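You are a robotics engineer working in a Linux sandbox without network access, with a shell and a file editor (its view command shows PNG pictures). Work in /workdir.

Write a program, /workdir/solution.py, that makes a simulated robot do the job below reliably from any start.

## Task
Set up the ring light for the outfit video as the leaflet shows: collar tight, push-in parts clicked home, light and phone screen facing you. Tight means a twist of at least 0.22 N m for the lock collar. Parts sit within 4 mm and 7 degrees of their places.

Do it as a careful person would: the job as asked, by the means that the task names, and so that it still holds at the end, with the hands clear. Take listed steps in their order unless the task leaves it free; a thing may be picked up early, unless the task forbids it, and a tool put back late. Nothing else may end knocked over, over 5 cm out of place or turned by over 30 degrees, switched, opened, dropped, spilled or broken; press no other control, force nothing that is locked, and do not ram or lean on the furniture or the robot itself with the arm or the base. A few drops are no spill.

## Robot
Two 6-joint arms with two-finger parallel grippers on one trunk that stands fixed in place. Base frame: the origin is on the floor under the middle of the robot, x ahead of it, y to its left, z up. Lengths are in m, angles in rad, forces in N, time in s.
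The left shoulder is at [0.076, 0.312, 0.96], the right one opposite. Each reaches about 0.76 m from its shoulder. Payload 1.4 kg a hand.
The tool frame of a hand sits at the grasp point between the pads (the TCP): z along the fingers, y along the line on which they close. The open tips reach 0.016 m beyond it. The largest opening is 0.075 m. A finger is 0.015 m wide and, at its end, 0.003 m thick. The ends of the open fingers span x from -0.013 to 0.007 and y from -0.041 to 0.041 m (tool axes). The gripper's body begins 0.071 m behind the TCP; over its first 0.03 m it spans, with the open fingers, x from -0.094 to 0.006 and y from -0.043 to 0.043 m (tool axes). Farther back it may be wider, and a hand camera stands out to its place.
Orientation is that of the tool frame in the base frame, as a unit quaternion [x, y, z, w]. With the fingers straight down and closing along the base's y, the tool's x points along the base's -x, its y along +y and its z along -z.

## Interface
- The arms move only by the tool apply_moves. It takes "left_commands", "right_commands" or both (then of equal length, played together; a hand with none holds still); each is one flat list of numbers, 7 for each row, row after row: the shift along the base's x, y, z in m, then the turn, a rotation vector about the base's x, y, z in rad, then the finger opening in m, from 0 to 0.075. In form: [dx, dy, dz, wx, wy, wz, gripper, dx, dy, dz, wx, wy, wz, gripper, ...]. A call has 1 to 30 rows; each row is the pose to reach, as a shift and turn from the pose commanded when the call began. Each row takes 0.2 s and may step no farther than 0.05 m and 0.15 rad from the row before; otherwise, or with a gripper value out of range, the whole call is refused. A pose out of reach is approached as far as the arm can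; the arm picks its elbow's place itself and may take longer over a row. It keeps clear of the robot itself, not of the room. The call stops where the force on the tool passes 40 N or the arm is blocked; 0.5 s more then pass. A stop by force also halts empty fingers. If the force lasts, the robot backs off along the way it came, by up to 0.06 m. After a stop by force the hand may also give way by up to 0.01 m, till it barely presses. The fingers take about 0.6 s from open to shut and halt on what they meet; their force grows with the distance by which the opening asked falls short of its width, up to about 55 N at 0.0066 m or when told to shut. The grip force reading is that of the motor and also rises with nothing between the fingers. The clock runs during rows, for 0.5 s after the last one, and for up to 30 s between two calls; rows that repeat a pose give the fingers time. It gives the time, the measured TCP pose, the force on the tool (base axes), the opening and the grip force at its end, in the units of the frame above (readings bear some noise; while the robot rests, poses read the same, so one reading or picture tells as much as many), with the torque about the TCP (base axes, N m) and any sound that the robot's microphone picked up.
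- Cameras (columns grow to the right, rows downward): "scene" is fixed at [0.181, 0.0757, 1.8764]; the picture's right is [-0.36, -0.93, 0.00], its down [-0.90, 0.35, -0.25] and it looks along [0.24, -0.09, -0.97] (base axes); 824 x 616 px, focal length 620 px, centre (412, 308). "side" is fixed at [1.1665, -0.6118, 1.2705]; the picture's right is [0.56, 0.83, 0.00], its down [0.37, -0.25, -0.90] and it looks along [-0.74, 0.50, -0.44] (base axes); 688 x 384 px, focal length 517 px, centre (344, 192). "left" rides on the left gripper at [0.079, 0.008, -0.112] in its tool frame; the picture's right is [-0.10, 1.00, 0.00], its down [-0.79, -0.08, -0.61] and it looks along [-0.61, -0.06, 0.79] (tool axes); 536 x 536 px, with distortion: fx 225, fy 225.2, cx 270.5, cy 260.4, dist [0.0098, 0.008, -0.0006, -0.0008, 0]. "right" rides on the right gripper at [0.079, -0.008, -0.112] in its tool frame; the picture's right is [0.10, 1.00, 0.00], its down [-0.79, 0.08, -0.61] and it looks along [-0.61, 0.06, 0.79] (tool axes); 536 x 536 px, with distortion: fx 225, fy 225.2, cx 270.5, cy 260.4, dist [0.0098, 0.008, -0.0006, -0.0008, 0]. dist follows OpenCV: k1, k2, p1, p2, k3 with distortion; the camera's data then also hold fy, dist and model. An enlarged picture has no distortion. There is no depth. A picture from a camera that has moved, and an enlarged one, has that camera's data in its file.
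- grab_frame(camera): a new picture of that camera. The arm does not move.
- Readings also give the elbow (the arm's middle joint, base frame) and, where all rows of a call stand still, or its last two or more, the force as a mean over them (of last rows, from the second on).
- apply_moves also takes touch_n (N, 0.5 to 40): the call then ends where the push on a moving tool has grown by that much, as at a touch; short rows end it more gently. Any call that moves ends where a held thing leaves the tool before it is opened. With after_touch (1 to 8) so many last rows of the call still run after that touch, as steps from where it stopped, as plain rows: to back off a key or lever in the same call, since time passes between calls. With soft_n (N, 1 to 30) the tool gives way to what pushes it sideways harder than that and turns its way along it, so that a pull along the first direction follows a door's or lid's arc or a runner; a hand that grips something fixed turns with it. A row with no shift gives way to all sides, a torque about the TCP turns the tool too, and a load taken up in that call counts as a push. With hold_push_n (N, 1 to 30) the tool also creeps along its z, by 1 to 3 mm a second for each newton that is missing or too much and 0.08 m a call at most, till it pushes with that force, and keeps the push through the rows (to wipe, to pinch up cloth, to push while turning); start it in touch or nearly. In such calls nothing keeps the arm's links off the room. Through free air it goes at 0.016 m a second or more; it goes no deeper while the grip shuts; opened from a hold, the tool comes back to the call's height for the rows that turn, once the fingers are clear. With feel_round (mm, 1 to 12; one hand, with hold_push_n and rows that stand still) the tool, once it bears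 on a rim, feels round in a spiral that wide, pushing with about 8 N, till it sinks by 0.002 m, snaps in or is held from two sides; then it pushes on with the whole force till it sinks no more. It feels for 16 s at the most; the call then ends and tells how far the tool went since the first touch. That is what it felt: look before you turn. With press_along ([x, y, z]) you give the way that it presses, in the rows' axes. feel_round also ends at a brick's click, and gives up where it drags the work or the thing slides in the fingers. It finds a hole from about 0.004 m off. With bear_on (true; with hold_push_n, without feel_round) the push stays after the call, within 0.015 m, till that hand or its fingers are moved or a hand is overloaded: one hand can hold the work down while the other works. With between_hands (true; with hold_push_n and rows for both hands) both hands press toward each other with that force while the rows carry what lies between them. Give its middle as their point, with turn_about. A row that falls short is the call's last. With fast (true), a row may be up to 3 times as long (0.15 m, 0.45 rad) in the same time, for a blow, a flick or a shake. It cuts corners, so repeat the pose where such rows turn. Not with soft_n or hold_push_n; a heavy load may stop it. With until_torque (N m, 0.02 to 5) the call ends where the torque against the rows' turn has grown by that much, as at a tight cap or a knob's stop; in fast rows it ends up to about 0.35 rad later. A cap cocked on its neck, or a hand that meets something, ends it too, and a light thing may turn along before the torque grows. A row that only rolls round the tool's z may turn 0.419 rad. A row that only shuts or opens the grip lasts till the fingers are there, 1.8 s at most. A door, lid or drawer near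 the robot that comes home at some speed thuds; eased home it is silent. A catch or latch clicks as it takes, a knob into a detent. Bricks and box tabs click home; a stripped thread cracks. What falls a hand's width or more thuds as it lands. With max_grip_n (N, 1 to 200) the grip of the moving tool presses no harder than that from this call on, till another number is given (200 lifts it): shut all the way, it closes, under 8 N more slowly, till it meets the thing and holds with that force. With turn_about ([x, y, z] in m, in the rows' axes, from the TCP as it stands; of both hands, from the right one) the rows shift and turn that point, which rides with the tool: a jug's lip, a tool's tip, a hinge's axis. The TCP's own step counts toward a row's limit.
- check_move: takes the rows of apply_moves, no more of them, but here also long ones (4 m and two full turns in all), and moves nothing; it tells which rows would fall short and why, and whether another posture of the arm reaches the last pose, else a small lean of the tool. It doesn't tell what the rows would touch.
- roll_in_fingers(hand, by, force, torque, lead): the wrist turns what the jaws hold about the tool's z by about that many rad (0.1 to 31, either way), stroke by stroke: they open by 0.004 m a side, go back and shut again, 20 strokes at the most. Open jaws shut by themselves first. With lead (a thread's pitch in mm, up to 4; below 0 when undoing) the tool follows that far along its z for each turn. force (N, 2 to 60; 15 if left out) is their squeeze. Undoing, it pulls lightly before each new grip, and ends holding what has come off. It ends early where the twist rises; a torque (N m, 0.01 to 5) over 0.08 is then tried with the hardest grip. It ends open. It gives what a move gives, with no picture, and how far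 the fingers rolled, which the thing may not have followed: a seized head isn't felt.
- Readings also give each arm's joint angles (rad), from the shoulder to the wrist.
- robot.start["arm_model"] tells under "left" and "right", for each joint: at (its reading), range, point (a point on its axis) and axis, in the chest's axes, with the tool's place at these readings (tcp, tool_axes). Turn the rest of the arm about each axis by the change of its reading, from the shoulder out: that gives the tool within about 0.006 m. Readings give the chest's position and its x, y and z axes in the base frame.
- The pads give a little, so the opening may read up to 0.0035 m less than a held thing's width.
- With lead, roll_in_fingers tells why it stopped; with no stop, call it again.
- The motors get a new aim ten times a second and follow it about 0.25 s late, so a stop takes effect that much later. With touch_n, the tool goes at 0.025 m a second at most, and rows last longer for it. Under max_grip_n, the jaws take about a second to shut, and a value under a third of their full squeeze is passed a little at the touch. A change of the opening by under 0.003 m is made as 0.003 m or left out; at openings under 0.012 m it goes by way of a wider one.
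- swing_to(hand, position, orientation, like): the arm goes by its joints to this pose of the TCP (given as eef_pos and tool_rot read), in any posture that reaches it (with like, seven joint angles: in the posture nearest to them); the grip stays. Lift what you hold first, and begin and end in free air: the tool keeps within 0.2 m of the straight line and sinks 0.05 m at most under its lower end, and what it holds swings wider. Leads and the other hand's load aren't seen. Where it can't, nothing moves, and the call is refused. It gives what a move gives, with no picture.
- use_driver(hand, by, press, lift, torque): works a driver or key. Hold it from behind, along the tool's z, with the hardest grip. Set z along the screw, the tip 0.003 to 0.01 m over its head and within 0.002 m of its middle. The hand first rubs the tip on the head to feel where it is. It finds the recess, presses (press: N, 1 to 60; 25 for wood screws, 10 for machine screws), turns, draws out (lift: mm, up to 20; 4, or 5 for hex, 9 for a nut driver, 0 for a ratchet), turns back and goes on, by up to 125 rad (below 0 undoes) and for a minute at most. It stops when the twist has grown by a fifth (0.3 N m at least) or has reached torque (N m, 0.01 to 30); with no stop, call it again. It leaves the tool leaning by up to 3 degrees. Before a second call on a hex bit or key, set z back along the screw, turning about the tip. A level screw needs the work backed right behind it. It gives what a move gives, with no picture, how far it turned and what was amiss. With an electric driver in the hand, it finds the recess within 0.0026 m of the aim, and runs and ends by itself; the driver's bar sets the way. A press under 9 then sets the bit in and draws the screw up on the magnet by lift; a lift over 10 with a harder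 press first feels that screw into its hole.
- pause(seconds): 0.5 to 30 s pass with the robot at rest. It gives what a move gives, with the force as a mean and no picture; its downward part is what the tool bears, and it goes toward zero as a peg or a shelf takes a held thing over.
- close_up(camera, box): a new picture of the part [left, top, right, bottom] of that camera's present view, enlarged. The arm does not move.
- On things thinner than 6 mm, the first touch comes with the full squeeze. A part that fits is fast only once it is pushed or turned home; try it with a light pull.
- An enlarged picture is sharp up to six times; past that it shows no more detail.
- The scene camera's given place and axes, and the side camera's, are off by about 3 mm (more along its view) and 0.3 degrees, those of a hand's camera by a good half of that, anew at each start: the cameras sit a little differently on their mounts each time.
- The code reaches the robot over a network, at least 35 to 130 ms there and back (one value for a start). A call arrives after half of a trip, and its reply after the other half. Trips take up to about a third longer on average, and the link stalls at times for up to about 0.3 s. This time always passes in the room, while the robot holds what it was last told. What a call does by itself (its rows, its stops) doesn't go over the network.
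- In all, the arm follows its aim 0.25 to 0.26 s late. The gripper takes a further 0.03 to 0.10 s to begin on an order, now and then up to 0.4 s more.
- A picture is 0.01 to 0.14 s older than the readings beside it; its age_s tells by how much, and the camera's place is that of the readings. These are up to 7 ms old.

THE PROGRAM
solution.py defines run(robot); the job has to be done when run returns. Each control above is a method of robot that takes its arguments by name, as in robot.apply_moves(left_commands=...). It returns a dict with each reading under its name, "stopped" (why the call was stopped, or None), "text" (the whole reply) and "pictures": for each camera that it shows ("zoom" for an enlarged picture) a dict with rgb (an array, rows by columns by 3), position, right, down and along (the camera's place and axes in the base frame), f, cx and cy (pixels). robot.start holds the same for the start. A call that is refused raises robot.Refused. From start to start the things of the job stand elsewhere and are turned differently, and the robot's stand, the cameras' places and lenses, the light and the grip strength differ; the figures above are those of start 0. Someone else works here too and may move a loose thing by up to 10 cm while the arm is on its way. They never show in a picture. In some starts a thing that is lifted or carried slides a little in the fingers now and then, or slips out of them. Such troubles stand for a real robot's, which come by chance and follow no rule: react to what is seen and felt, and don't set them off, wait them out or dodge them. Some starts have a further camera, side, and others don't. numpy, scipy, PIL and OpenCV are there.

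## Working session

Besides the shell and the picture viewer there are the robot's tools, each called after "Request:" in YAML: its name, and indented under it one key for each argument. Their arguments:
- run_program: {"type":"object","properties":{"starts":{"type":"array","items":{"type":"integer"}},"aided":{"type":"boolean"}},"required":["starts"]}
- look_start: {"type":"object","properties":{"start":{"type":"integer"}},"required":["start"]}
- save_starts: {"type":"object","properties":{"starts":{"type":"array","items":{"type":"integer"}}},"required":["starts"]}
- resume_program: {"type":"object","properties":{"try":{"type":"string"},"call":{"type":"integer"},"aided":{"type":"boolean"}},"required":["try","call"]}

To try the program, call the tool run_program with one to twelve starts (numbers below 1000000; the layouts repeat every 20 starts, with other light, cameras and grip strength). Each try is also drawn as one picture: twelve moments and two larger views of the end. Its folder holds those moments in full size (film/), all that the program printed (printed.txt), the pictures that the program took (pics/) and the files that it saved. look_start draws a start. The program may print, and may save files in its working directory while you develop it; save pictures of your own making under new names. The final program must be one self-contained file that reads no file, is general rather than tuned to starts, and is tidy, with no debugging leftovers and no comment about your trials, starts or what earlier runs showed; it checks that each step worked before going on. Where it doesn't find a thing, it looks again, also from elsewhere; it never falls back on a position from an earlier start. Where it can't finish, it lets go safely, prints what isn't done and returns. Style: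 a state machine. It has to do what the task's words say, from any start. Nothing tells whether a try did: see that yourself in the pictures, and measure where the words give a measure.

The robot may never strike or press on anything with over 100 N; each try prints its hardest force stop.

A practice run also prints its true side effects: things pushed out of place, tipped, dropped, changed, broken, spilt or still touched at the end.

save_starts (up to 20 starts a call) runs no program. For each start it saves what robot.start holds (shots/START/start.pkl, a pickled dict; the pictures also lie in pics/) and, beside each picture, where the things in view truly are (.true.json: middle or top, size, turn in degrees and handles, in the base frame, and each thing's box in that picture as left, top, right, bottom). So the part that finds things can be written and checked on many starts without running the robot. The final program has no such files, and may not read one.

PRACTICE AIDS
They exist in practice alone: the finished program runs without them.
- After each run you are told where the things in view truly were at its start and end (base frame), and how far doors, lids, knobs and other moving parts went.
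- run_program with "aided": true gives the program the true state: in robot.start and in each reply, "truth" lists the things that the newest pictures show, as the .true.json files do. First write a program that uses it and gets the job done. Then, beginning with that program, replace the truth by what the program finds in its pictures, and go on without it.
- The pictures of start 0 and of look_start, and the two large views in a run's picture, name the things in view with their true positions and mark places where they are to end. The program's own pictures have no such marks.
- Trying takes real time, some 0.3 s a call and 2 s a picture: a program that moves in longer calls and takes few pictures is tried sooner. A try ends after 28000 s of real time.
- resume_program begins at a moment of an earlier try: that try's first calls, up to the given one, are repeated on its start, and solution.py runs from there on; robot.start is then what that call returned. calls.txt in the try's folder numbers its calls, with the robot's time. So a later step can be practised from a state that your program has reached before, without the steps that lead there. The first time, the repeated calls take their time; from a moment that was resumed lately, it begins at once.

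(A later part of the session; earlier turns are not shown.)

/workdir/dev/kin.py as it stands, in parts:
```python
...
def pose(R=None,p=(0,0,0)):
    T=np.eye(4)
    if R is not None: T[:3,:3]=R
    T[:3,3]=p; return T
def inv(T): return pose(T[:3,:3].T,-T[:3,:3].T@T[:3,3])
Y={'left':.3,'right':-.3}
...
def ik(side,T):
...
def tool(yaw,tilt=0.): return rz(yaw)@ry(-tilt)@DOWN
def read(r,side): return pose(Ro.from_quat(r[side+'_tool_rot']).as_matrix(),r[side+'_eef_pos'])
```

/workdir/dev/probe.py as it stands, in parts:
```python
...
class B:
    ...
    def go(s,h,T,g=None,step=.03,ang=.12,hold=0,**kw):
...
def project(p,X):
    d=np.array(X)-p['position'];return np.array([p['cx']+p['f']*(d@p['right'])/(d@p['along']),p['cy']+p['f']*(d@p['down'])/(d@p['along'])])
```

Request:
run_program:
  starts: [0]

```text
start 0: the program ran to its end; ended at 24 s after 29 calls; force stops 0; side effects: none; picture: runs/004_start0/film.png
truly, at the start (base frame, m): light stand base middle [0.545, 0.0, 0.793], turned -90.0 degrees; shutter remote middle [0.517, -0.205, 0.755], turned 151.0 degrees; crossbar middle [0.411, 0.218, 0.749], turned -97.0 degrees; phone middle [0.485, 0.345, 0.8], turned -90.0 degrees; battery pack middle [0.351, -0.205, 0.742], turned -176.0 degrees; battery pack middle [0.424, -0.313, 0.742], turned 6.0 degrees; dimmer knob middle [0.473, -0.453, 0.729], turned 111.0 degrees; lock collar middle [0.576, -0.414, 0.737], turned 168.0 degrees; ring light middle [0.605, 0.3, 0.82], turned -90.0 degrees; phone cradle middle [0.486, 0.215, 0.768], turned -90.0 degrees; microphone middle [0.654, -0.147, 0.74], turned -107.0 degrees; microphone windshield middle [0.587, -0.35, 0.747], turned -20.0 degrees; floral shorts middle [0.459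, 0.569, 0.754], its own corners (two of the hem, then the upper outer ends) [[0.449, 0.523, 0.721], [0.578, 0.532, 0.721], [0.578, 0.636, 0.725], [0.429, 0.662, 0.722]], the middle of its top edge [0.535, 0.589, 0.721], 18% lying open
truly, at the end (base frame, m): light stand base middle [0.545, 0.0, 0.793], turned -90.0 degrees; shutter remote middle [0.517, -0.205, 0.755], turned 151.0 degrees; crossbar middle [0.411, 0.218, 0.749], turned -97.0 degrees; phone middle [0.485, 0.345, 0.8], turned -90.0 degrees; battery pack middle [0.351, -0.205, 0.742], turned -176.0 degrees; battery pack middle [0.424, -0.313, 0.742], turned 6.0 degrees; dimmer knob middle [0.473, -0.453, 0.729], turned 111.0 degrees; lock collar middle [0.576, -0.414, 0.737], turned 168.0 degrees; ring light middle [0.605, 0.3, 0.82], turned -90.0 degrees; phone cradle middle [0.486, 0.215, 0.768], turned -90.0 degrees; microphone middle [0.654, -0.147, 0.74], turned -107.0 degrees; microphone windshield middle [0.587, -0.35, 0.747], turned -20.0 degrees; beige felt board middle [0.505, 0.0, 0.731], turned -90.0 degrees; floral shorts middle [0.459, 0.569, 0.754], its own corners (two of the hem, then the upper outer ends) [[0.449, 0.523, 0.721], [0.578, 0.532, 0.721], [0.578, 0.636, 0.725], [0.429, 0.662, 0.722]], the middle of its top edge [0.535, 0.589, 0.721], 18% lying open; leaflet middle [0.805, 0.034, 0.853], turned -85.0 degrees
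[]
[0, -0.001, 0] t=13.4 real 0.6 pos [ 0.4177 -0.147   0.9005] err mm [-1.3  1.   0.5] deg [0.28 0.23 0.6 ] F [0.1, -0.1, 0.8] w 0.0749 None []
[0, -0.002, 0] t=14.2 real 0.5 pos [ 0.4183 -0.1481  0.9002] err mm [-0.7  1.9  0.2] deg [0.3  0.24 0.49] F [1.6, 0.1, 2.1] w 0.0749 None []
[0, 0, 0.001] t=15.0 real 0.5 pos [ 0.4183 -0.1481  0.9003] err mm [-0.7  1.9 -0.7] deg [0.3  0.24 0.49] F [1.1, 0.4, 0.4] w 0.0749 None []
[0, 0, 0.001] t=15.8 real 0.5 pos [ 0.4179 -0.1476  0.9006] err mm [-1.1  2.4 -1.4] deg [0.25 0.34 0.61] F [0.9, -0.7, -1.3] w 0.0749 None []
[0, 0, 0.002] t=16.6 real 0.6 pos [ 0.4184 -0.1488  0.9006] err mm [-0.6  1.2 -3.4] deg [0.3  0.35 0.39] F [-0.8, -0.4, 0.0] w 0.0749 None []
[0, 0, 0.004] t=17.4 real 0.8 pos [ 0.416  -0.1497  0.9007] err mm [-3.   0.3 -7.3] deg [0.02 0.88 0.48] F [0.3, 0.5, -1.4] w 0.0749 None []
[0, 0, -0.002] t=18.1 real 0.6 pos [ 0.416  -0.1496  0.9006] err mm [-3.   0.4 -5.4] deg [0.02 0.88 0.48] F [0.5, -0.5, -0.4] w 0.0749 None []
[0, 0, -0.002] t=18.9 real 0.6 pos [ 0.416  -0.1495  0.9005] err mm [-3.   0.5 -3.5] deg [0.02 0.88 0.48] F [1.3, -0.1, 0.4] w 0.0749 None []
[0, 0, -0.004] t=19.7 real 0.6 pos [ 0.4186 -0.1489  0.9005] err mm [-0.4  1.1  0.5] deg [0.32 0.24 0.38] F [-1.2, 0.3, -0.2] w 0.0749 None []
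[0, 0, 0] t=20.5 real 0.5 pos [ 0.4185 -0.1488  0.9005] err mm [-0.5  1.2  0.5] deg [0.32 0.24 0.38] F [1.5, 0.4, 1.0] w 0.0749 None []
[0, 0, 0] t=21.3 real 0.6 pos [ 0.4185 -0.1488  0.9005] err mm [-0.5  1.2  0.5] deg [0.32 0.24 0.38] F [0.4, 1.1, 0.0] w 0.0749 None []
pause t=23.9 real 0.6 pos [ 0.4184 -0.1489  0.9004] err mm [-0.6  1.1  0.4] deg [0.32 0.24 0.38] F [1.5, 0.0, 1.0] w 0.0749 None []
grab 1.0208523273468018 dict_keys(['stopped', 'text', 'taken', 'pictures'])
zoom 0.5701642036437988 (536, 536, 3) {'position': array([ 0.3222, -0.2132,  0.9739]), 'right': array([-0.5623,  0.8264, -0.0308]), 'down': array([0.3924, 0.2993, 0.8697]), 'along': array([ 0.7279,  0.477 , -0.4925]), 'f': 604.4, 'cx': 274.4, 'cy': 247.4, 'age_s': 0.041}
zoom 0.5815637111663818 (536, 536, 3) {'position': array([ 0.3222, -0.2132,  0.9739]), 'right': array([-0.5623,  0.8264, -0.0308]), 'down': array([0.3924, 0.2993, 0.8697]), 'along': array([ 0.7279,  0.4769, -0.4925]), 'f': 404.6, 'cx': 303.6, 'cy': 286.5, 'age_s': 0.021}
check 0.16241979598999023 right hand would fall short: row 1 (row 1: the arm can't take that pose from this posture; short by 0.123 m and 0.0 rad; no clear posture reaches the last pose from here)
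```

```bash
cd /workdir; d=$(ls -d runs/* | tail -1); cat $d/printed.txt; cat $d/calls.txt | head -5; ls $d/pics | head -20
```

```text
[[-1.      0.006  -0.0008  0.2691]
 [ 0.006   0.9999 -0.0103 -0.4525]
 [ 0.0007 -0.0103 -0.9999  0.9966]
 [ 0.      0.      0.      1.    ]] [[-1.      0.008  -0.      0.2692]
 [ 0.008   0.9999 -0.01   -0.4526]
 [-0.     -0.01   -1.      0.9969]
 [ 0.      0.      0.      1.    ]] [-0.5386  0.0862  1.6685  1.3818  0.0086 -0.5306]
 t=3.1 real 2.3 pos [ 0.4168 -0.1524  0.901 ] err mm [-3.2 -2.4  1. ] deg [0.24 0.59 0.37] F [0.2, -0.5, 0.4] w 0.0749 None []
clock: 3.1
left_eef_pos: [0.318, 0.5348, 0.9539]
left_tool_rot: [-0.002, 1.0, 0.01, 0.005]
left_ft_force: [-1.6, 0.1, 0.2]
left_ft_torque: [0.02, 0.01, 0.01]
left_width: 0.0749
left_grasp_force: 0.1
left_joint angles: [-0.656, 0.412, 0.0, 1.429, 1.281, 1.58, -0.653]
left_elbow: [0.1592, 0.3769, 1.2019]
right_eef_pos: [0.4168, -0.1524, 0.901]
right_tool_rot: [-0.245, 0.95, 0.053, 0.188]
right_ft_force: [0.2, -0.5, 0.4]
right_ft_torque: [0.09, 0.08, -0.03]
right_width: 0.0749
right_grasp_force: 0.1
right_joint angles: [0.382, 0.284, 0.0, 1.822, 0.648, 1.517, -0.113]
right_elbow: [0.147, -0.2649, 1.213]
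right joints allow a turn about the tool's z of: [2.269, -1.92]
chest position: [0.0, -0.0, 0.9601]
chest axes: [[1.0, 0.0, 0.0], [0.0, 1.0, 0.0], [0.0, 0.0, 1.0]]
[0.001, 0, 0] t=3.9 real 0.6 pos [ 0.417  -0.1517  0.9009] err mm [-4.  -1.7  0.9] deg [0.25 0.45 0.51] F [-2.2, -0.3, -0.1] w 0.0749 None []
[0.001, 0, 0] t=4.7 real 0.6 pos [ 0.417  -0.1517  0.901 ] err mm [-5.  -1.7  1. ] deg [0.25 0.45 0.51] F [-2.2, -1.6, -0.4] w 0.0749 None []
[0.001, 0, 0] t=5.5 real 0.6 pos [ 0.4173 -0.1517  0.9002] err mm [-5.7 -1.7  0.2] deg [0.21 0.58 0.48] F [-1.4, -1.0, -0.6] w 0.0749 None []
[0.001, 0, 0] t=6.3 real 0.8 pos [ 0.4184 -0.1513  0.9001] err mm [-5.6 -1.3  0.1] deg [0.21 0.58 0.48] F [-2.4, -0.8, -0.5] w 0.0749 None []
[-0.001, 0, 0] t=7.1 real 0.6 pos [ 0.4183 -0.151   0.9002] err mm [-4.7 -1.   0.2] deg [0.21 0.58 0.48] F [-0.3, -1.7, -0.2] w 0.0749 None []
[-0.001, 0, 0] t=7.9 real 0.6 pos [ 0.4183 -0.1509  0.9002] err mm [-3.7 -0.9  0.2] deg [0.21 0.58 0.48] F [-2.0, -1.1, -0.3] w 0.0749 None []
[-0.001, 0, 0] t=8.7 real 0.6 pos [ 0.4183 -0.1509  0.9002] err mm [-2.7 -0.9  0.2] deg [0.25 0.45 0.51] F [-0.6, -0.6, 0.9] w 0.0749 None []
[-0.002, 0, 0] t=9.5 real 0.6 pos [ 0.4189 -0.15    0.9005] err mm [-0.1  0.   0.5] deg [0.28 0.35 0.5 ] F [2.7, 0.1, 0.8] w 0.0749 None []
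[0, 0.001, 0] t=10.2 real 0.6 pos [ 0.4187 -0.1495  0.9003] err mm [-0.3 -0.5  0.3] deg [0.28 0.23 0.6 ] F [0.3, -0.6, 0.1] w 0.0749 None []
[0, 0.001, 0] t=11.0 real 0.6 pos [ 0.4185 -0.149   0.9006] err mm [-0.5 -1.   0.6] deg [0.28 0.23 0.6 ] F [1.1, -0.6, 0.4] w 0.0749 None []
[0, 0.002, 0] t=11.8 real 0.8 pos [ 0.4177 -0.1469  0.9005] err mm [-1.3 -0.9  0.5] deg [0.28 0.23 0.6 ] F [-0.1, -0.5, -0.4] w 0.0749 None []
[0, -0.001, 0] t=12.6 real 0.6 pos [ 0.4178 -0.147   0.9005] err mm [-1.2  0.   0.5] deg [0.28 0.23 0.6 ] F [0.6, -1.1, 0.3] w 0.0749 None []
[0, -0.001, 0] t=13.4 real 0.6 pos [ 0.4177 -0.147   0.9005] err mm [-1.3  1.   0.5] deg [0.28 0.23 0.6 ] F [0.1, -0.1, 0.8] w 0.0749 None []
[0, -0.002, 0] t=14.2 real 0.5 pos [ 0.4183 -0.1481  0.9002] err mm [-0.7  1.9  0.2] deg [0.3  0.24 0.49] F [1.6, 0.1, 2.1] w 0.0749 None []
[0, 0, 0.001] t=15.0 real 0.5 pos [ 0.4183 -0.1481  0.9003] err mm [-0.7  1.9 -0.7] deg [0.3  0.24 0.49] F [1.1, 0.4, 0.4] w 0.0749 None []
[0, 0, 0.001] t=15.8 real 0.5 pos [ 0.4179 -0.1476  0.9006] err mm [-1.1  2.4 -1.4] deg [0.25 0.34 0.61] F [0.9, -0.7, -1.3] w 0.0749 None []
[0, 0, 0.002] t=16.6 real 0.6 pos [ 0.4184 -0.1488  0.9006] err mm [-0.6  1.2 -3.4] deg [0.3  0.35 0.39] F [-0.8, -0.4, 0.0] w 0.0749 None []
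[0, 0, 0.004] t=17.4 real 0.8 pos [ 0.416  -0.1497  0.9007] err mm [-3.   0.3 -7.3] deg [0.02 0.88 0.48] F [0.3, 0.5, -1.4] w 0.0749 None []
[0, 0, -0.002] t=18.1 real 0.6 pos [ 0.416  -0.1496  0.9006] err mm [-3.   0.4 -5.4] deg [0.02 0.88 0.48] F [0.5, -0.5, -0.4] w 0.0749 None []
[0, 0, -0.002] t=18.9 real 0.6 pos [ 0.416  -0.1495  0.9005] err mm [-3.   0.5 -3.5] deg [0.02 0.88 0.48] F [1.3, -0.1, 0.4] w 0.0749 None []
[0, 0, -0.004] t=19.7 real 0.6 pos [ 0.4186 -0.1489  0.9005] err mm [-0.4  1.1  0.5] deg [0.32 0.24 0.38] F [-1.2, 0.3, -0.2] w 0.0749 None []
[0, 0, 0] t=20.5 real 0.5 pos [ 0.4185 -0.1488  0.9005] err mm [-0.5  1.2  0.5] deg [0.32 0.24 0.38] F [1.5, 0.4, 1.0] w 0.0749 None []
[0, 0, 0] t=21.3 real 0.6 pos [ 0.4185 -0.1488  0.9005] err mm [-0.5  1.2  0.5] deg [0.32 0.24 0.38] F [0.4, 1.1, 0.0] w 0.0749 None []
pause t=23.9 real 0.6 pos [ 0.4184 -0.1489  0.9004] err mm [-0.6  1.1  0.4] deg [0.32 0.24 0.38] F [1.5, 0.0, 1.0] w 0.0749 None []
grab 1.0208523273468018 dict_keys(['stopped', 'text', 'taken', 'pictures'])
zoom 0.5701642036437988 (536, 536, 3) {'position': array([ 0.3222, -0.2132,  0.9739]), 'right': array([-0.5623,  0.8264, -0.0308]), 'down': array([0.3924, 0.2993, 0.8697]), 'along': array([ 0.7279,  0.477 , -0.4925]), 'f': 604.4, 'cx': 274.4, 'cy': 247.4, 'age_s': 0.041}
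zoom 0.5815637111663818 (536, 536, 3) {'position': array([ 0.3222, -0.2132,  0.9739]), 'right': array([-0.5623,  0.8264, -0.0308]), 'down': array([0.3924, 0.2993, 0.8697]), 'along': array([ 0.7279,  0.4769, -0.4925]), 'f': 404.6, 'cx': 303.6, 'cy': 286.5, 'age_s': 0.021}
check 0.16241979598999023 right hand would fall short: row 1 (row 1: the arm can't take that pose from this posture; short by 0.123 m and 0.0 rad; no clear posture reaches the last pose from here)
1 3.1 s apply_moves
2 3.9 s apply_moves
3 4.7 s apply_moves
4 5.5 s apply_moves
5 6.3 s apply_moves
000_left.json
000_left.png
000_right.json
000_right.png
000_scene.json
000_scene.png
000_side.json
000_side.png
030_right.json
030_right.png
031_zoom.json
031_zoom.png
032_zoom.json
032_zoom.png
```

```bash
cd /workdir; cat >> dev/probe.py <<'E'
CAMP=np.array([.079,0,-.112])
def look_pose(h,X,az,el,dist,lean=.35):
    """camera looks along direction (az, el below horizontal); tool z is `lean` steeper than that ray"""
    v=np.array([np.cos(az)*np.cos(el),np.sin(az)*np.cos(el),-np.sin(el)])
    R=tool(az,np.pi/2-el-lean)
    return pose(R,np.array(X)-v*dist-R@CAMP)
def shoot(b,h,X,size,name):
    cam=h
    if h in Y:
        M=read(b.r,h);p0=b.robot.start['pictures'][h];M0=read(b.robot.start,h);D=M@inv(M0)
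        p=dict(p0,position=D[:3,:3]@p0['position']+D[:3,3],**{k:D[:3,:3]@p0[k] for k in('right','down','along')})
    else: p=b.robot.start['pictures'][h]
    H,W=p['rgb'].shape[:2]
    u=project(p,X);r=size/2*p['f']/((np.array(X)-p['position'])@p['along'])
    box=[max(0,u[0]-r),max(0,u[1]-r),min(W,u[0]+r),min(H,u[1]+r)]
    try: z=b.robot.close_up(camera=cam,box=[int(v) for v in box])['pictures']['zoom']
    except Exception as e: print('refused',name,e);return
    b.log.append(dict(name=name,cam=h,pic=z,r={k:v for k,v in b.r.items() if k!='pictures'}))
E
cat > solution.py <<'E'
import sys,time,os
sys.path.insert(0,'/workdir/dev')
from probe import *
def run(robot):
    t0=time.time()
    b=B(robot);tr={o['name']:np.array(o['centre']) for o in robot.start['truth']}
    size={o['name']:max(o.get('size',[0])) for o in robot.start['truth']}
    b.go('left',pose(tool(.6,.3),(.25,.5,1.05)));b.go('right',pose(tool(-.6,.3),(.25,-.5,1.05)))
    for n in tr:
        if size[n] and size[n]<.4:
            for cam in ('scene','side'): shoot(b,cam,tr[n],size[n]*1.15+.02,n)
    for n in tr:
        if not size[n] or size[n]>.4: continue
        X=tr[n];h='left' if X[1]>.1 else 'right'
        az0=np.arctan2(X[1]-Y[h],X[0]-.06)
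        k=0
        for da,el in ((0,.7),(-.8,.9),(.8,.9)):
            for dist in (.2,.24,.28,.32):
                T=look_pose(h,X,az0+da,el,dist+size[n]*.3)
                if ik(h,T) is not None and T[2,3]>(.93 if h=='left' else .80) and (T[2,3]>.89 or np.hypot(*(T[:2,3]-tr['light stand base'][:2]))>.17): break
            else: continue
            up=b.cmd[h].copy();up[2,3]=max(up[2,3],.92);b.go(h,up,step=.05)
            up=T.copy();up[2,3]=max(up[2,3],.92);b.go(h,up,step=.05,ang=.149)
            b.go(h,T)
            shoot(b,h,X,size[n]*1.15+.05,n)
    pickle.dump(b.log,open('log.pkl','wb'))
    print(os.getpid(),t0,time.time(),len(b.log))
E
```

```text
(no output)
```

Request:
run_program:
  starts: [0,1,13,18]
  aided: true

```text
start 0: the program ran to its end; ended at 121 s after 132 calls; force stops 0; side effects: none; picture: runs/005_start0/film.png
truly, at the start (base frame, m): light stand base middle [0.545, 0.0, 0.793], turned -90.0 degrees; shutter remote middle [0.517, -0.205, 0.755], turned 151.0 degrees; crossbar middle [0.411, 0.218, 0.749], turned -97.0 degrees; phone middle [0.485, 0.345, 0.8], turned -90.0 degrees; battery pack middle [0.351, -0.205, 0.742], turned -176.0 degrees; battery pack middle [0.424, -0.313, 0.742], turned 6.0 degrees; dimmer knob middle [0.473, -0.453, 0.729], turned 111.0 degrees; lock collar middle [0.576, -0.414, 0.737], turned 168.0 degrees; ring light middle [0.605, 0.3, 0.82], turned -90.0 degrees; phone cradle middle [0.486, 0.215, 0.768], turned -90.0 degrees; microphone middle [0.654, -0.147, 0.74], turned -107.0 degrees; microphone windshield middle [0.587, -0.35, 0.747], turned -20.0 degrees; floral shorts middle [0.459, 0.569, 0.754], its own corners (two of the hem, then the upper outer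 ends) [[0.449, 0.523, 0.721], [0.578, 0.532, 0.721], [0.578, 0.636, 0.725], [0.429, 0.662, 0.722]], the middle of its top edge [0.535, 0.589, 0.721], 18% lying open
truly, at the end (base frame, m): light stand base middle [0.545, 0.0, 0.793], turned -90.0 degrees; shutter remote middle [0.517, -0.205, 0.755], turned 151.0 degrees; crossbar middle [0.411, 0.218, 0.749], turned -97.0 degrees; phone middle [0.485, 0.345, 0.8], turned -90.0 degrees; battery pack middle [0.351, -0.205, 0.742], turned -176.0 degrees; battery pack middle [0.424, -0.313, 0.742], turned 6.0 degrees; dimmer knob middle [0.473, -0.453, 0.729], turned 111.0 degrees; lock collar middle [0.576, -0.414, 0.737], turned 168.0 degrees; ring light middle [0.605, 0.3, 0.82], turned -90.0 degrees; phone cradle middle [0.486, 0.215, 0.768], turned -90.0 degrees; microphone middle [0.654, -0.147, 0.74], turned -107.0 degrees; microphone windshield middle [0.587, -0.35, 0.747], turned -20.0 degrees; beige felt board middle [0.505, 0.0, 0.731], turned -90.0 degrees; floral shorts middle [0.459, 0.569, 0.754], its own corners (two of the hem, then the upper outer ends) [[0.449, 0.523, 0.721], [0.578, 0.532, 0.721], [0.578, 0.636, 0.725], [0.429, 0.662, 0.722]], the middle of its top edge [0.535, 0.589, 0.721], 18% lying open
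1266 1798639549.4241247 1798639672.6179535 49

start 1: the program ran to its end; ended at 135 s after 140 calls; force stops 0; side effects: none; picture: runs/005_start1/film.png
truly, at the start (base frame, m): light stand base middle [0.469, -0.177, 0.793], turned 172.0 degrees; shutter remote middle [0.732, -0.355, 0.727], turned 121.0 degrees; crossbar middle [0.317, 0.194, 0.737], turned 91.0 degrees; phone middle [0.479, 0.232, 0.8], turned -89.0 degrees; battery pack middle [0.351, -0.491, 0.742], turned -118.0 degrees; battery pack middle [0.361, -0.422, 0.742], turned -5.0 degrees; dimmer knob middle [0.515, -0.319, 0.738], turned -176.0 degrees; lock collar middle [0.554, -0.497, 0.737], turned -78.0 degrees; ring light middle [0.6, 0.189, 0.82], turned -89.0 degrees; phone cradle middle [0.481, 0.102, 0.768], turned -89.0 degrees; microphone middle [0.501, -0.54, 0.74], turned 142.0 degrees; microphone windshield middle [0.373, -0.34, 0.747], turned 131.0 degrees; beige felt board middle [0.503, -0.113, 0.731], turned -89.0 degrees
truly, at the end (base frame, m): light stand base middle [0.469, -0.177, 0.793], turned 172.0 degrees; shutter remote middle [0.732, -0.355, 0.727], turned 121.0 degrees; crossbar middle [0.317, 0.194, 0.737], turned 91.0 degrees; phone middle [0.479, 0.232, 0.8], turned -89.0 degrees; battery pack middle [0.351, -0.491, 0.742], turned -118.0 degrees; battery pack middle [0.361, -0.422, 0.742], turned -5.0 degrees; dimmer knob middle [0.515, -0.319, 0.738], turned -176.0 degrees; lock collar middle [0.554, -0.497, 0.737], turned -78.0 degrees; ring light middle [0.6, 0.189, 0.82], turned -89.0 degrees; phone cradle middle [0.481, 0.102, 0.768], turned -89.0 degrees; microphone middle [0.501, -0.54, 0.74], turned 142.0 degrees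; microphone windshield middle [0.373, -0.34, 0.747], turned 131.0 degrees; beige felt board middle [0.503, -0.113, 0.731], turned -89.0 degrees; floral shorts middle [0.459, 0.469, 0.754], its own corners (two of the hem, then the upper outer ends) [[0.449, 0.423, 0.721], [0.578, 0.432, 0.721], [0.578, 0.536, 0.725], [0.429, 0.562, 0.722]], the middle of its top edge [0.535, 0.489, 0.721], 18% lying open
1277 1798639549.5492861 1798639682.7559698 51

start 13: the program ran to its end; ended at 143 s after 156 calls; force stops 0; side effects: none; picture: runs/005_start13/film.png
truly, at the start (base frame, m): light stand base middle [0.503, -0.053, 0.793], turned 10.0 degrees; shutter remote middle [0.438, -0.408, 0.755], turned 7.0 degrees; crossbar middle [0.327, 0.274, 0.75], turned -87.0 degrees; phone middle [0.426, 0.353, 0.8], turned -87.0 degrees; battery pack middle [0.504, -0.221, 0.742], turned 174.0 degrees; battery pack middle [0.35, -0.342, 0.742], turned -152.0 degrees; dimmer knob middle [0.571, -0.219, 0.738], turned 30.0 degrees; lock collar middle [0.314, -0.13, 0.737], turned 129.0 degrees; ring light middle [0.548, 0.314, 0.82], turned -87.0 degrees; phone cradle middle [0.432, 0.223, 0.768], turned -87.0 degrees; microphone middle [0.494, -0.331, 0.74], turned 57.0 degrees; microphone windshield middle [0.633, -0.313, 0.746], turned 83.0 degrees; beige felt board middle [0.461, 0.009, 0.731], turned -87.0 degrees
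truly, at the end (base frame, m): light stand base middle [0.503, -0.053, 0.793], turned 10.0 degrees; shutter remote middle [0.438, -0.408, 0.755], turned 7.0 degrees; crossbar middle [0.327, 0.274, 0.75], turned -87.0 degrees; phone middle [0.426, 0.353, 0.8], turned -87.0 degrees; battery pack middle [0.504, -0.221, 0.742], turned 174.0 degrees; battery pack middle [0.35, -0.342, 0.742], turned -152.0 degrees; dimmer knob middle [0.571, -0.219, 0.738], turned 30.0 degrees; lock collar middle [0.314, -0.13, 0.737], turned 129.0 degrees; ring light middle [0.548, 0.314, 0.82], turned -87.0 degrees; phone cradle middle [0.432, 0.223, 0.768], turned -87.0 degrees; microphone middle [0.494, -0.331, 0.74], turned 57.0 degrees; microphone windshield middle [0.633, -0.313, 0.746], turned 83.0 degrees; beige felt board middle [0.461, 0.009, 0.731], turned -87.0 degrees; floral shorts middle [0.409, 0.569, 0.754], its own corners (two of the hem, then the upper outer ends) [[0.399, 0.523, 0.721], [0.528, 0.532, 0.721], [0.528, 0.636, 0.725], [0.379, 0.662, 0.722]], the middle of its top edge [0.485, 0.589, 0.721], 18% lying open; leaflet middle [0.771, 0.015, 0.853], turned -91.0 degrees
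1258 1798639549.281491 1798639692.3955345 55

start 18: the program ran to its end; ended at 137 s after 148 calls; force stops 0; side effects: none; picture: runs/005_start18/film.png
truly, at the start (base frame, m): light stand base middle [0.535, -0.096, 0.793], turned -89.0 degrees; shutter remote middle [0.762, -0.326, 0.746], turned -93.0 degrees; crossbar middle [0.419, 0.015, 0.742], turned -87.0 degrees; phone middle [0.47, 0.248, 0.8], turned -89.0 degrees; battery pack middle [0.592, -0.476, 0.742], turned 52.0 degrees; battery pack middle [0.474, -0.413, 0.742], turned 163.0 degrees; dimmer knob middle [0.315, -0.32, 0.733], turned 93.0 degrees; lock collar middle [0.411, -0.502, 0.737], turned 112.0 degrees; ring light middle [0.591, 0.205, 0.82], turned -89.0 degrees; phone cradle middle [0.472, 0.118, 0.768], turned -89.0 degrees; microphone middle [0.533, -0.275, 0.74], turned -35.0 degrees; microphone windshield middle [0.449, -0.272, 0.747], turned 144.0 degrees; beige felt board middle [0.495, -0.096, 0.731], turned -89.0 degrees; floral shorts middle [0.459, 0.469, 0.754], its own corners (two of the hem, then the upper outer ends) [[0.449, 0.423, 0.721], [0.578, 0.432, 0.721], [0.578, 0.536, 0.725], [0.429, 0.562, 0.722]], the middle of its top edge [0.535, 0.489, 0.721], 18% lying open
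truly, at the end (base frame, m): light stand base middle [0.535, -0.096, 0.793], turned -89.0 degrees; shutter remote middle [0.762, -0.326, 0.746], turned -93.0 degrees; crossbar middle [0.419, 0.015, 0.742], turned -87.0 degrees; phone middle [0.47, 0.248, 0.8], turned -89.0 degrees; battery pack middle [0.592, -0.476, 0.742], turned 52.0 degrees; battery pack middle [0.474, -0.413, 0.742], turned 163.0 degrees; dimmer knob middle [0.315, -0.32, 0.733], turned 93.0 degrees; lock collar middle [0.411, -0.502, 0.737], turned 112.0 degrees; ring light middle [0.591, 0.205, 0.82], turned -89.0 degrees; phone cradle middle [0.472, 0.118, 0.768], turned -89.0 degrees; microphone middle [0.533, -0.275, 0.74], turned -35.0 degrees; microphone windshield middle [0.449, -0.272, 0.747], turned 144.0 degrees; beige felt board middle [0.495, -0.096, 0.731], turned -89.0 degrees; leaflet middle [0.803, -0.074, 0.853], turned -93.0 degrees
1273 1798639549.4486883 1798639688.1865063 53
```

```bash
cd /workdir
cat > dev/mont.py <<'E'
import sys,pickle,numpy as np,cv2
def montage(ims,fn,cols=3,size=536):
    rows=(len(ims)+cols-1)//cols;W=np.zeros((rows*size,cols*size,3),np.uint8)
    for i,im in enumerate(ims):
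        s=size/max(im.shape[:2]);im=cv2.resize(im,None,fx=s,fy=s,interpolation=cv2.INTER_AREA if s<1 else cv2.INTER_CUBIC)[:size,:size]
        W[i//cols*size:i//cols*size+im.shape[0],i%cols*size:i%cols*size+im.shape[1]]=im
    cv2.imwrite(fn,W[:,:,::-1],[cv2.IMWRITE_JPEG_QUALITY,92])
E
python3 - <<'E'
import sys;sys.path.insert(0,'dev')
from mont import *
L=[]
for s in (0,1,13,18): L+=[dict(e,s=s) for e in pickle.load(open(f'runs/005_start{s}/log.pkl','rb'))]
import collections
print(collections.Counter((e['name'],e['cam']) for e in L))
b=[e for e in L if e['name']=='light stand base' and e['cam']!='scene']
print([(e['s'],e['cam']) for e in b])
montage([e['pic']['rgb'] for e in b[:12]],'v/a.jpg',4,420)
E
```

```text
Counter({('phone', 'left'): 12, ('battery pack', 'right'): 12, ('dimmer knob', 'right'): 12, ('lock collar', 'right'): 12, ('phone cradle', 'left'): 12, ('microphone windshield', 'right'): 12, ('light stand base', 'right'): 10, ('microphone', 'right'): 10, ('crossbar', 'left'): 9, ('shutter remote', 'right'): 8, ('ring light', 'left'): 8, ('light stand base', 'scene'): 4, ('light stand base', 'side'): 4, ('shutter remote', 'scene'): 4, ('shutter remote', 'side'): 4, ('crossbar', 'scene'): 4, ('crossbar', 'side'): 4, ('phone', 'scene'): 4, ('phone', 'side'): 4, ('battery pack', 'scene'): 4, ('battery pack', 'side'): 4, ('dimmer knob', 'scene'): 4, ('dimmer knob', 'side'): 4, ('lock collar', 'scene'): 4, ('lock collar', 'side'): 4, ('ring light', 'scene'): 4, ('ring light', 'side'): 4, ('phone cradle', 'scene'): 4, ('phone cradle', 'side'): 4, ('microphone', 'scene'): 4, ('microphone', 'side'): 4, ('microphone windshield', 'scene'): 4, ('microphone windshield', 'side'): 4, ('crossbar', 'right'): 3})
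[(0, 'side'), (0, 'right'), (1, 'side'), (1, 'right'), (1, 'right'), (1, 'right'), (13, 'side'), (13, 'right'), (13, 'right'), (13, 'right'), (18, 'side'), (18, 'right'), (18, 'right'), (18, 'right')]
```

View /workdir/v/a.jpg

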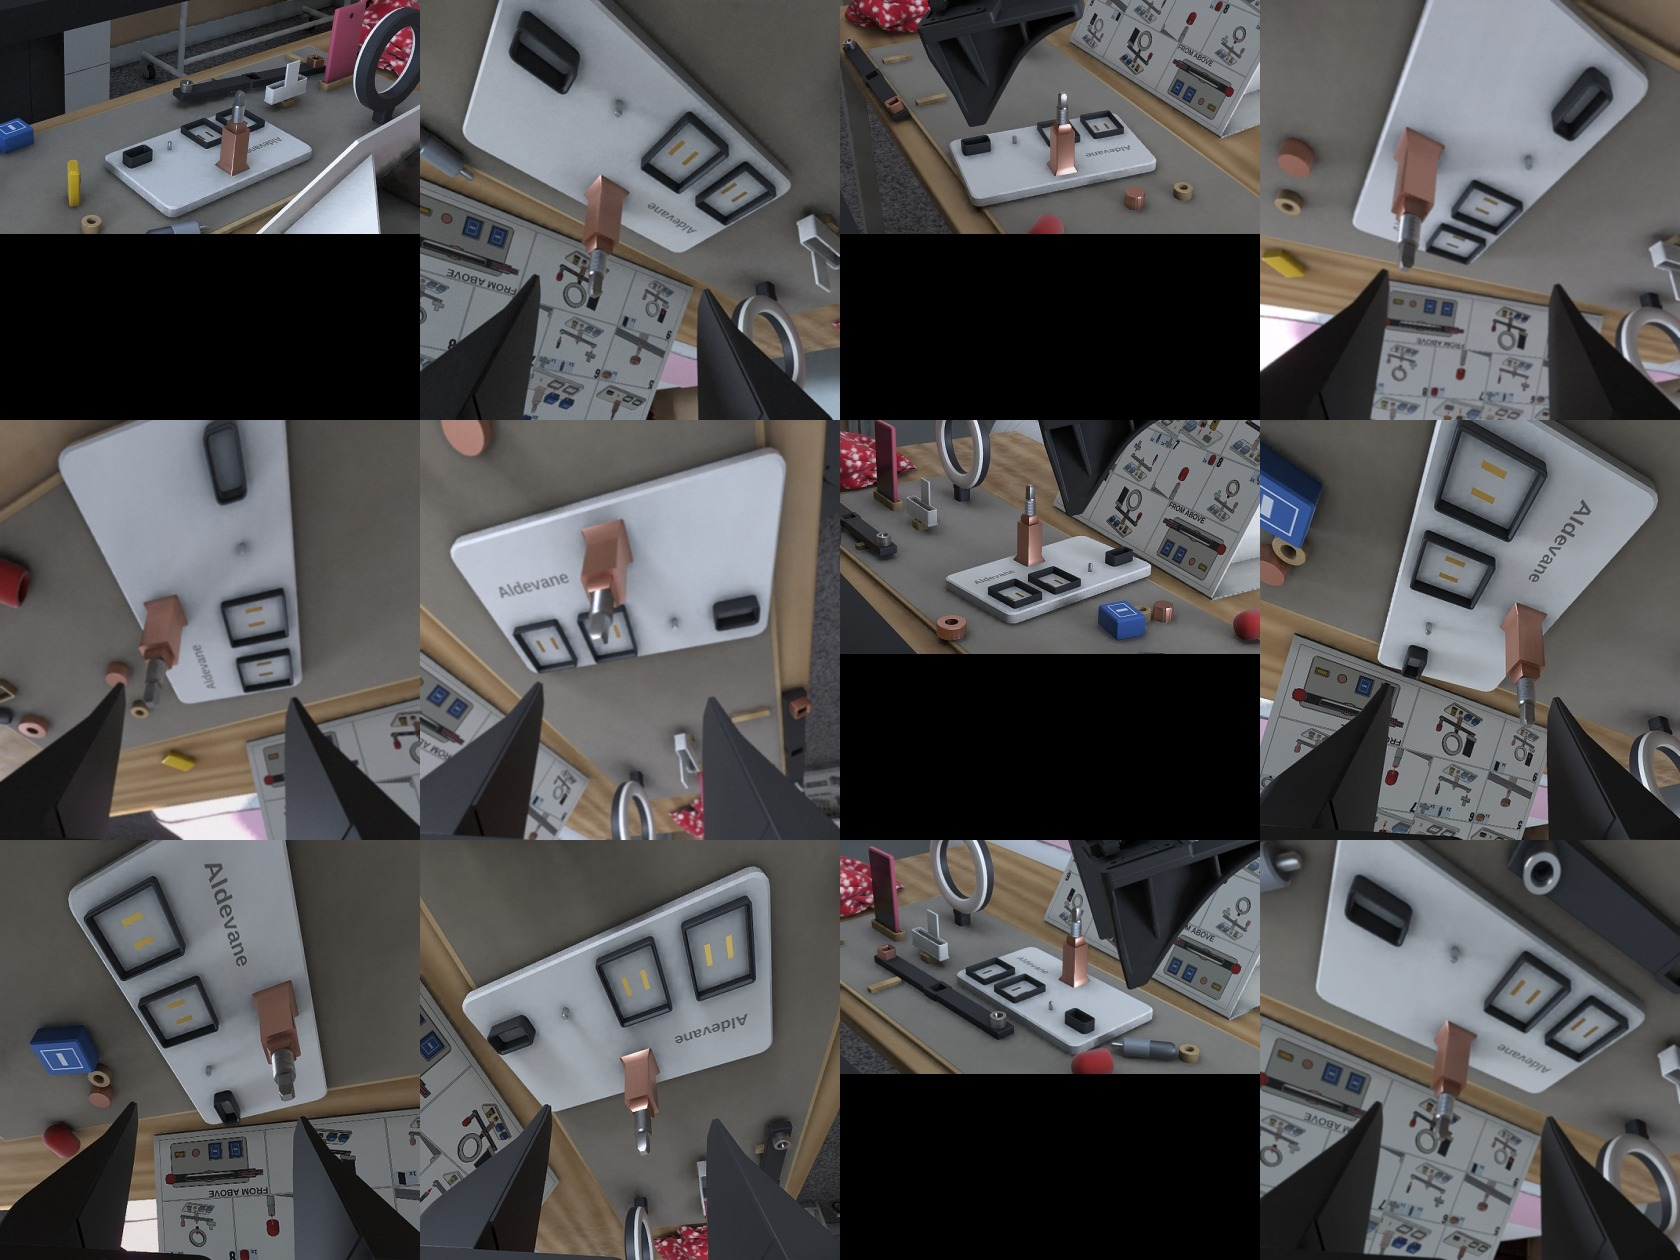

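```bash
cd /workdir; cat >> dev/mont.py <<'E'
def load(runs=('005_start0','005_start1','005_start13','005_start18')):
    L=[]
    for s in runs: L+=[dict(e,s=int(s.split('start')[1])) for e in pickle.load(open(f'/workdir/runs/{s}/log.pkl','rb'))]
    return L
def sq(im):
    h,w=im.shape[:2];m=min(h,w);return im[(h-m)//2:(h+m)//2,(w-m)//2:(w+m)//2]
E
python3 - <<'E'
import sys;sys.path.insert(0,'dev')
from mont import *
L=load()
ims=[]
for n in ('microphone','microphone windshield','shutter remote','phone cradle','ring light'):
    ims+=[sq(e['pic']['rgb']) for e in L if e['name']==n and e['cam']=='side']
montage(ims,'v/a.jpg',4,330)
ims=[]
for n in ('microphone','microphone windshield','shutter remote','dimmer knob','lock collar'):
    b=[e for e in L if e['name']==n and e['cam']=='right']
    ims+=[e['pic']['rgb'] for e in (b[1],b[3],b[5],b[-2])]
montage(ims,'v/b.jpg',4,330)
E
```

```text
(no output)
```

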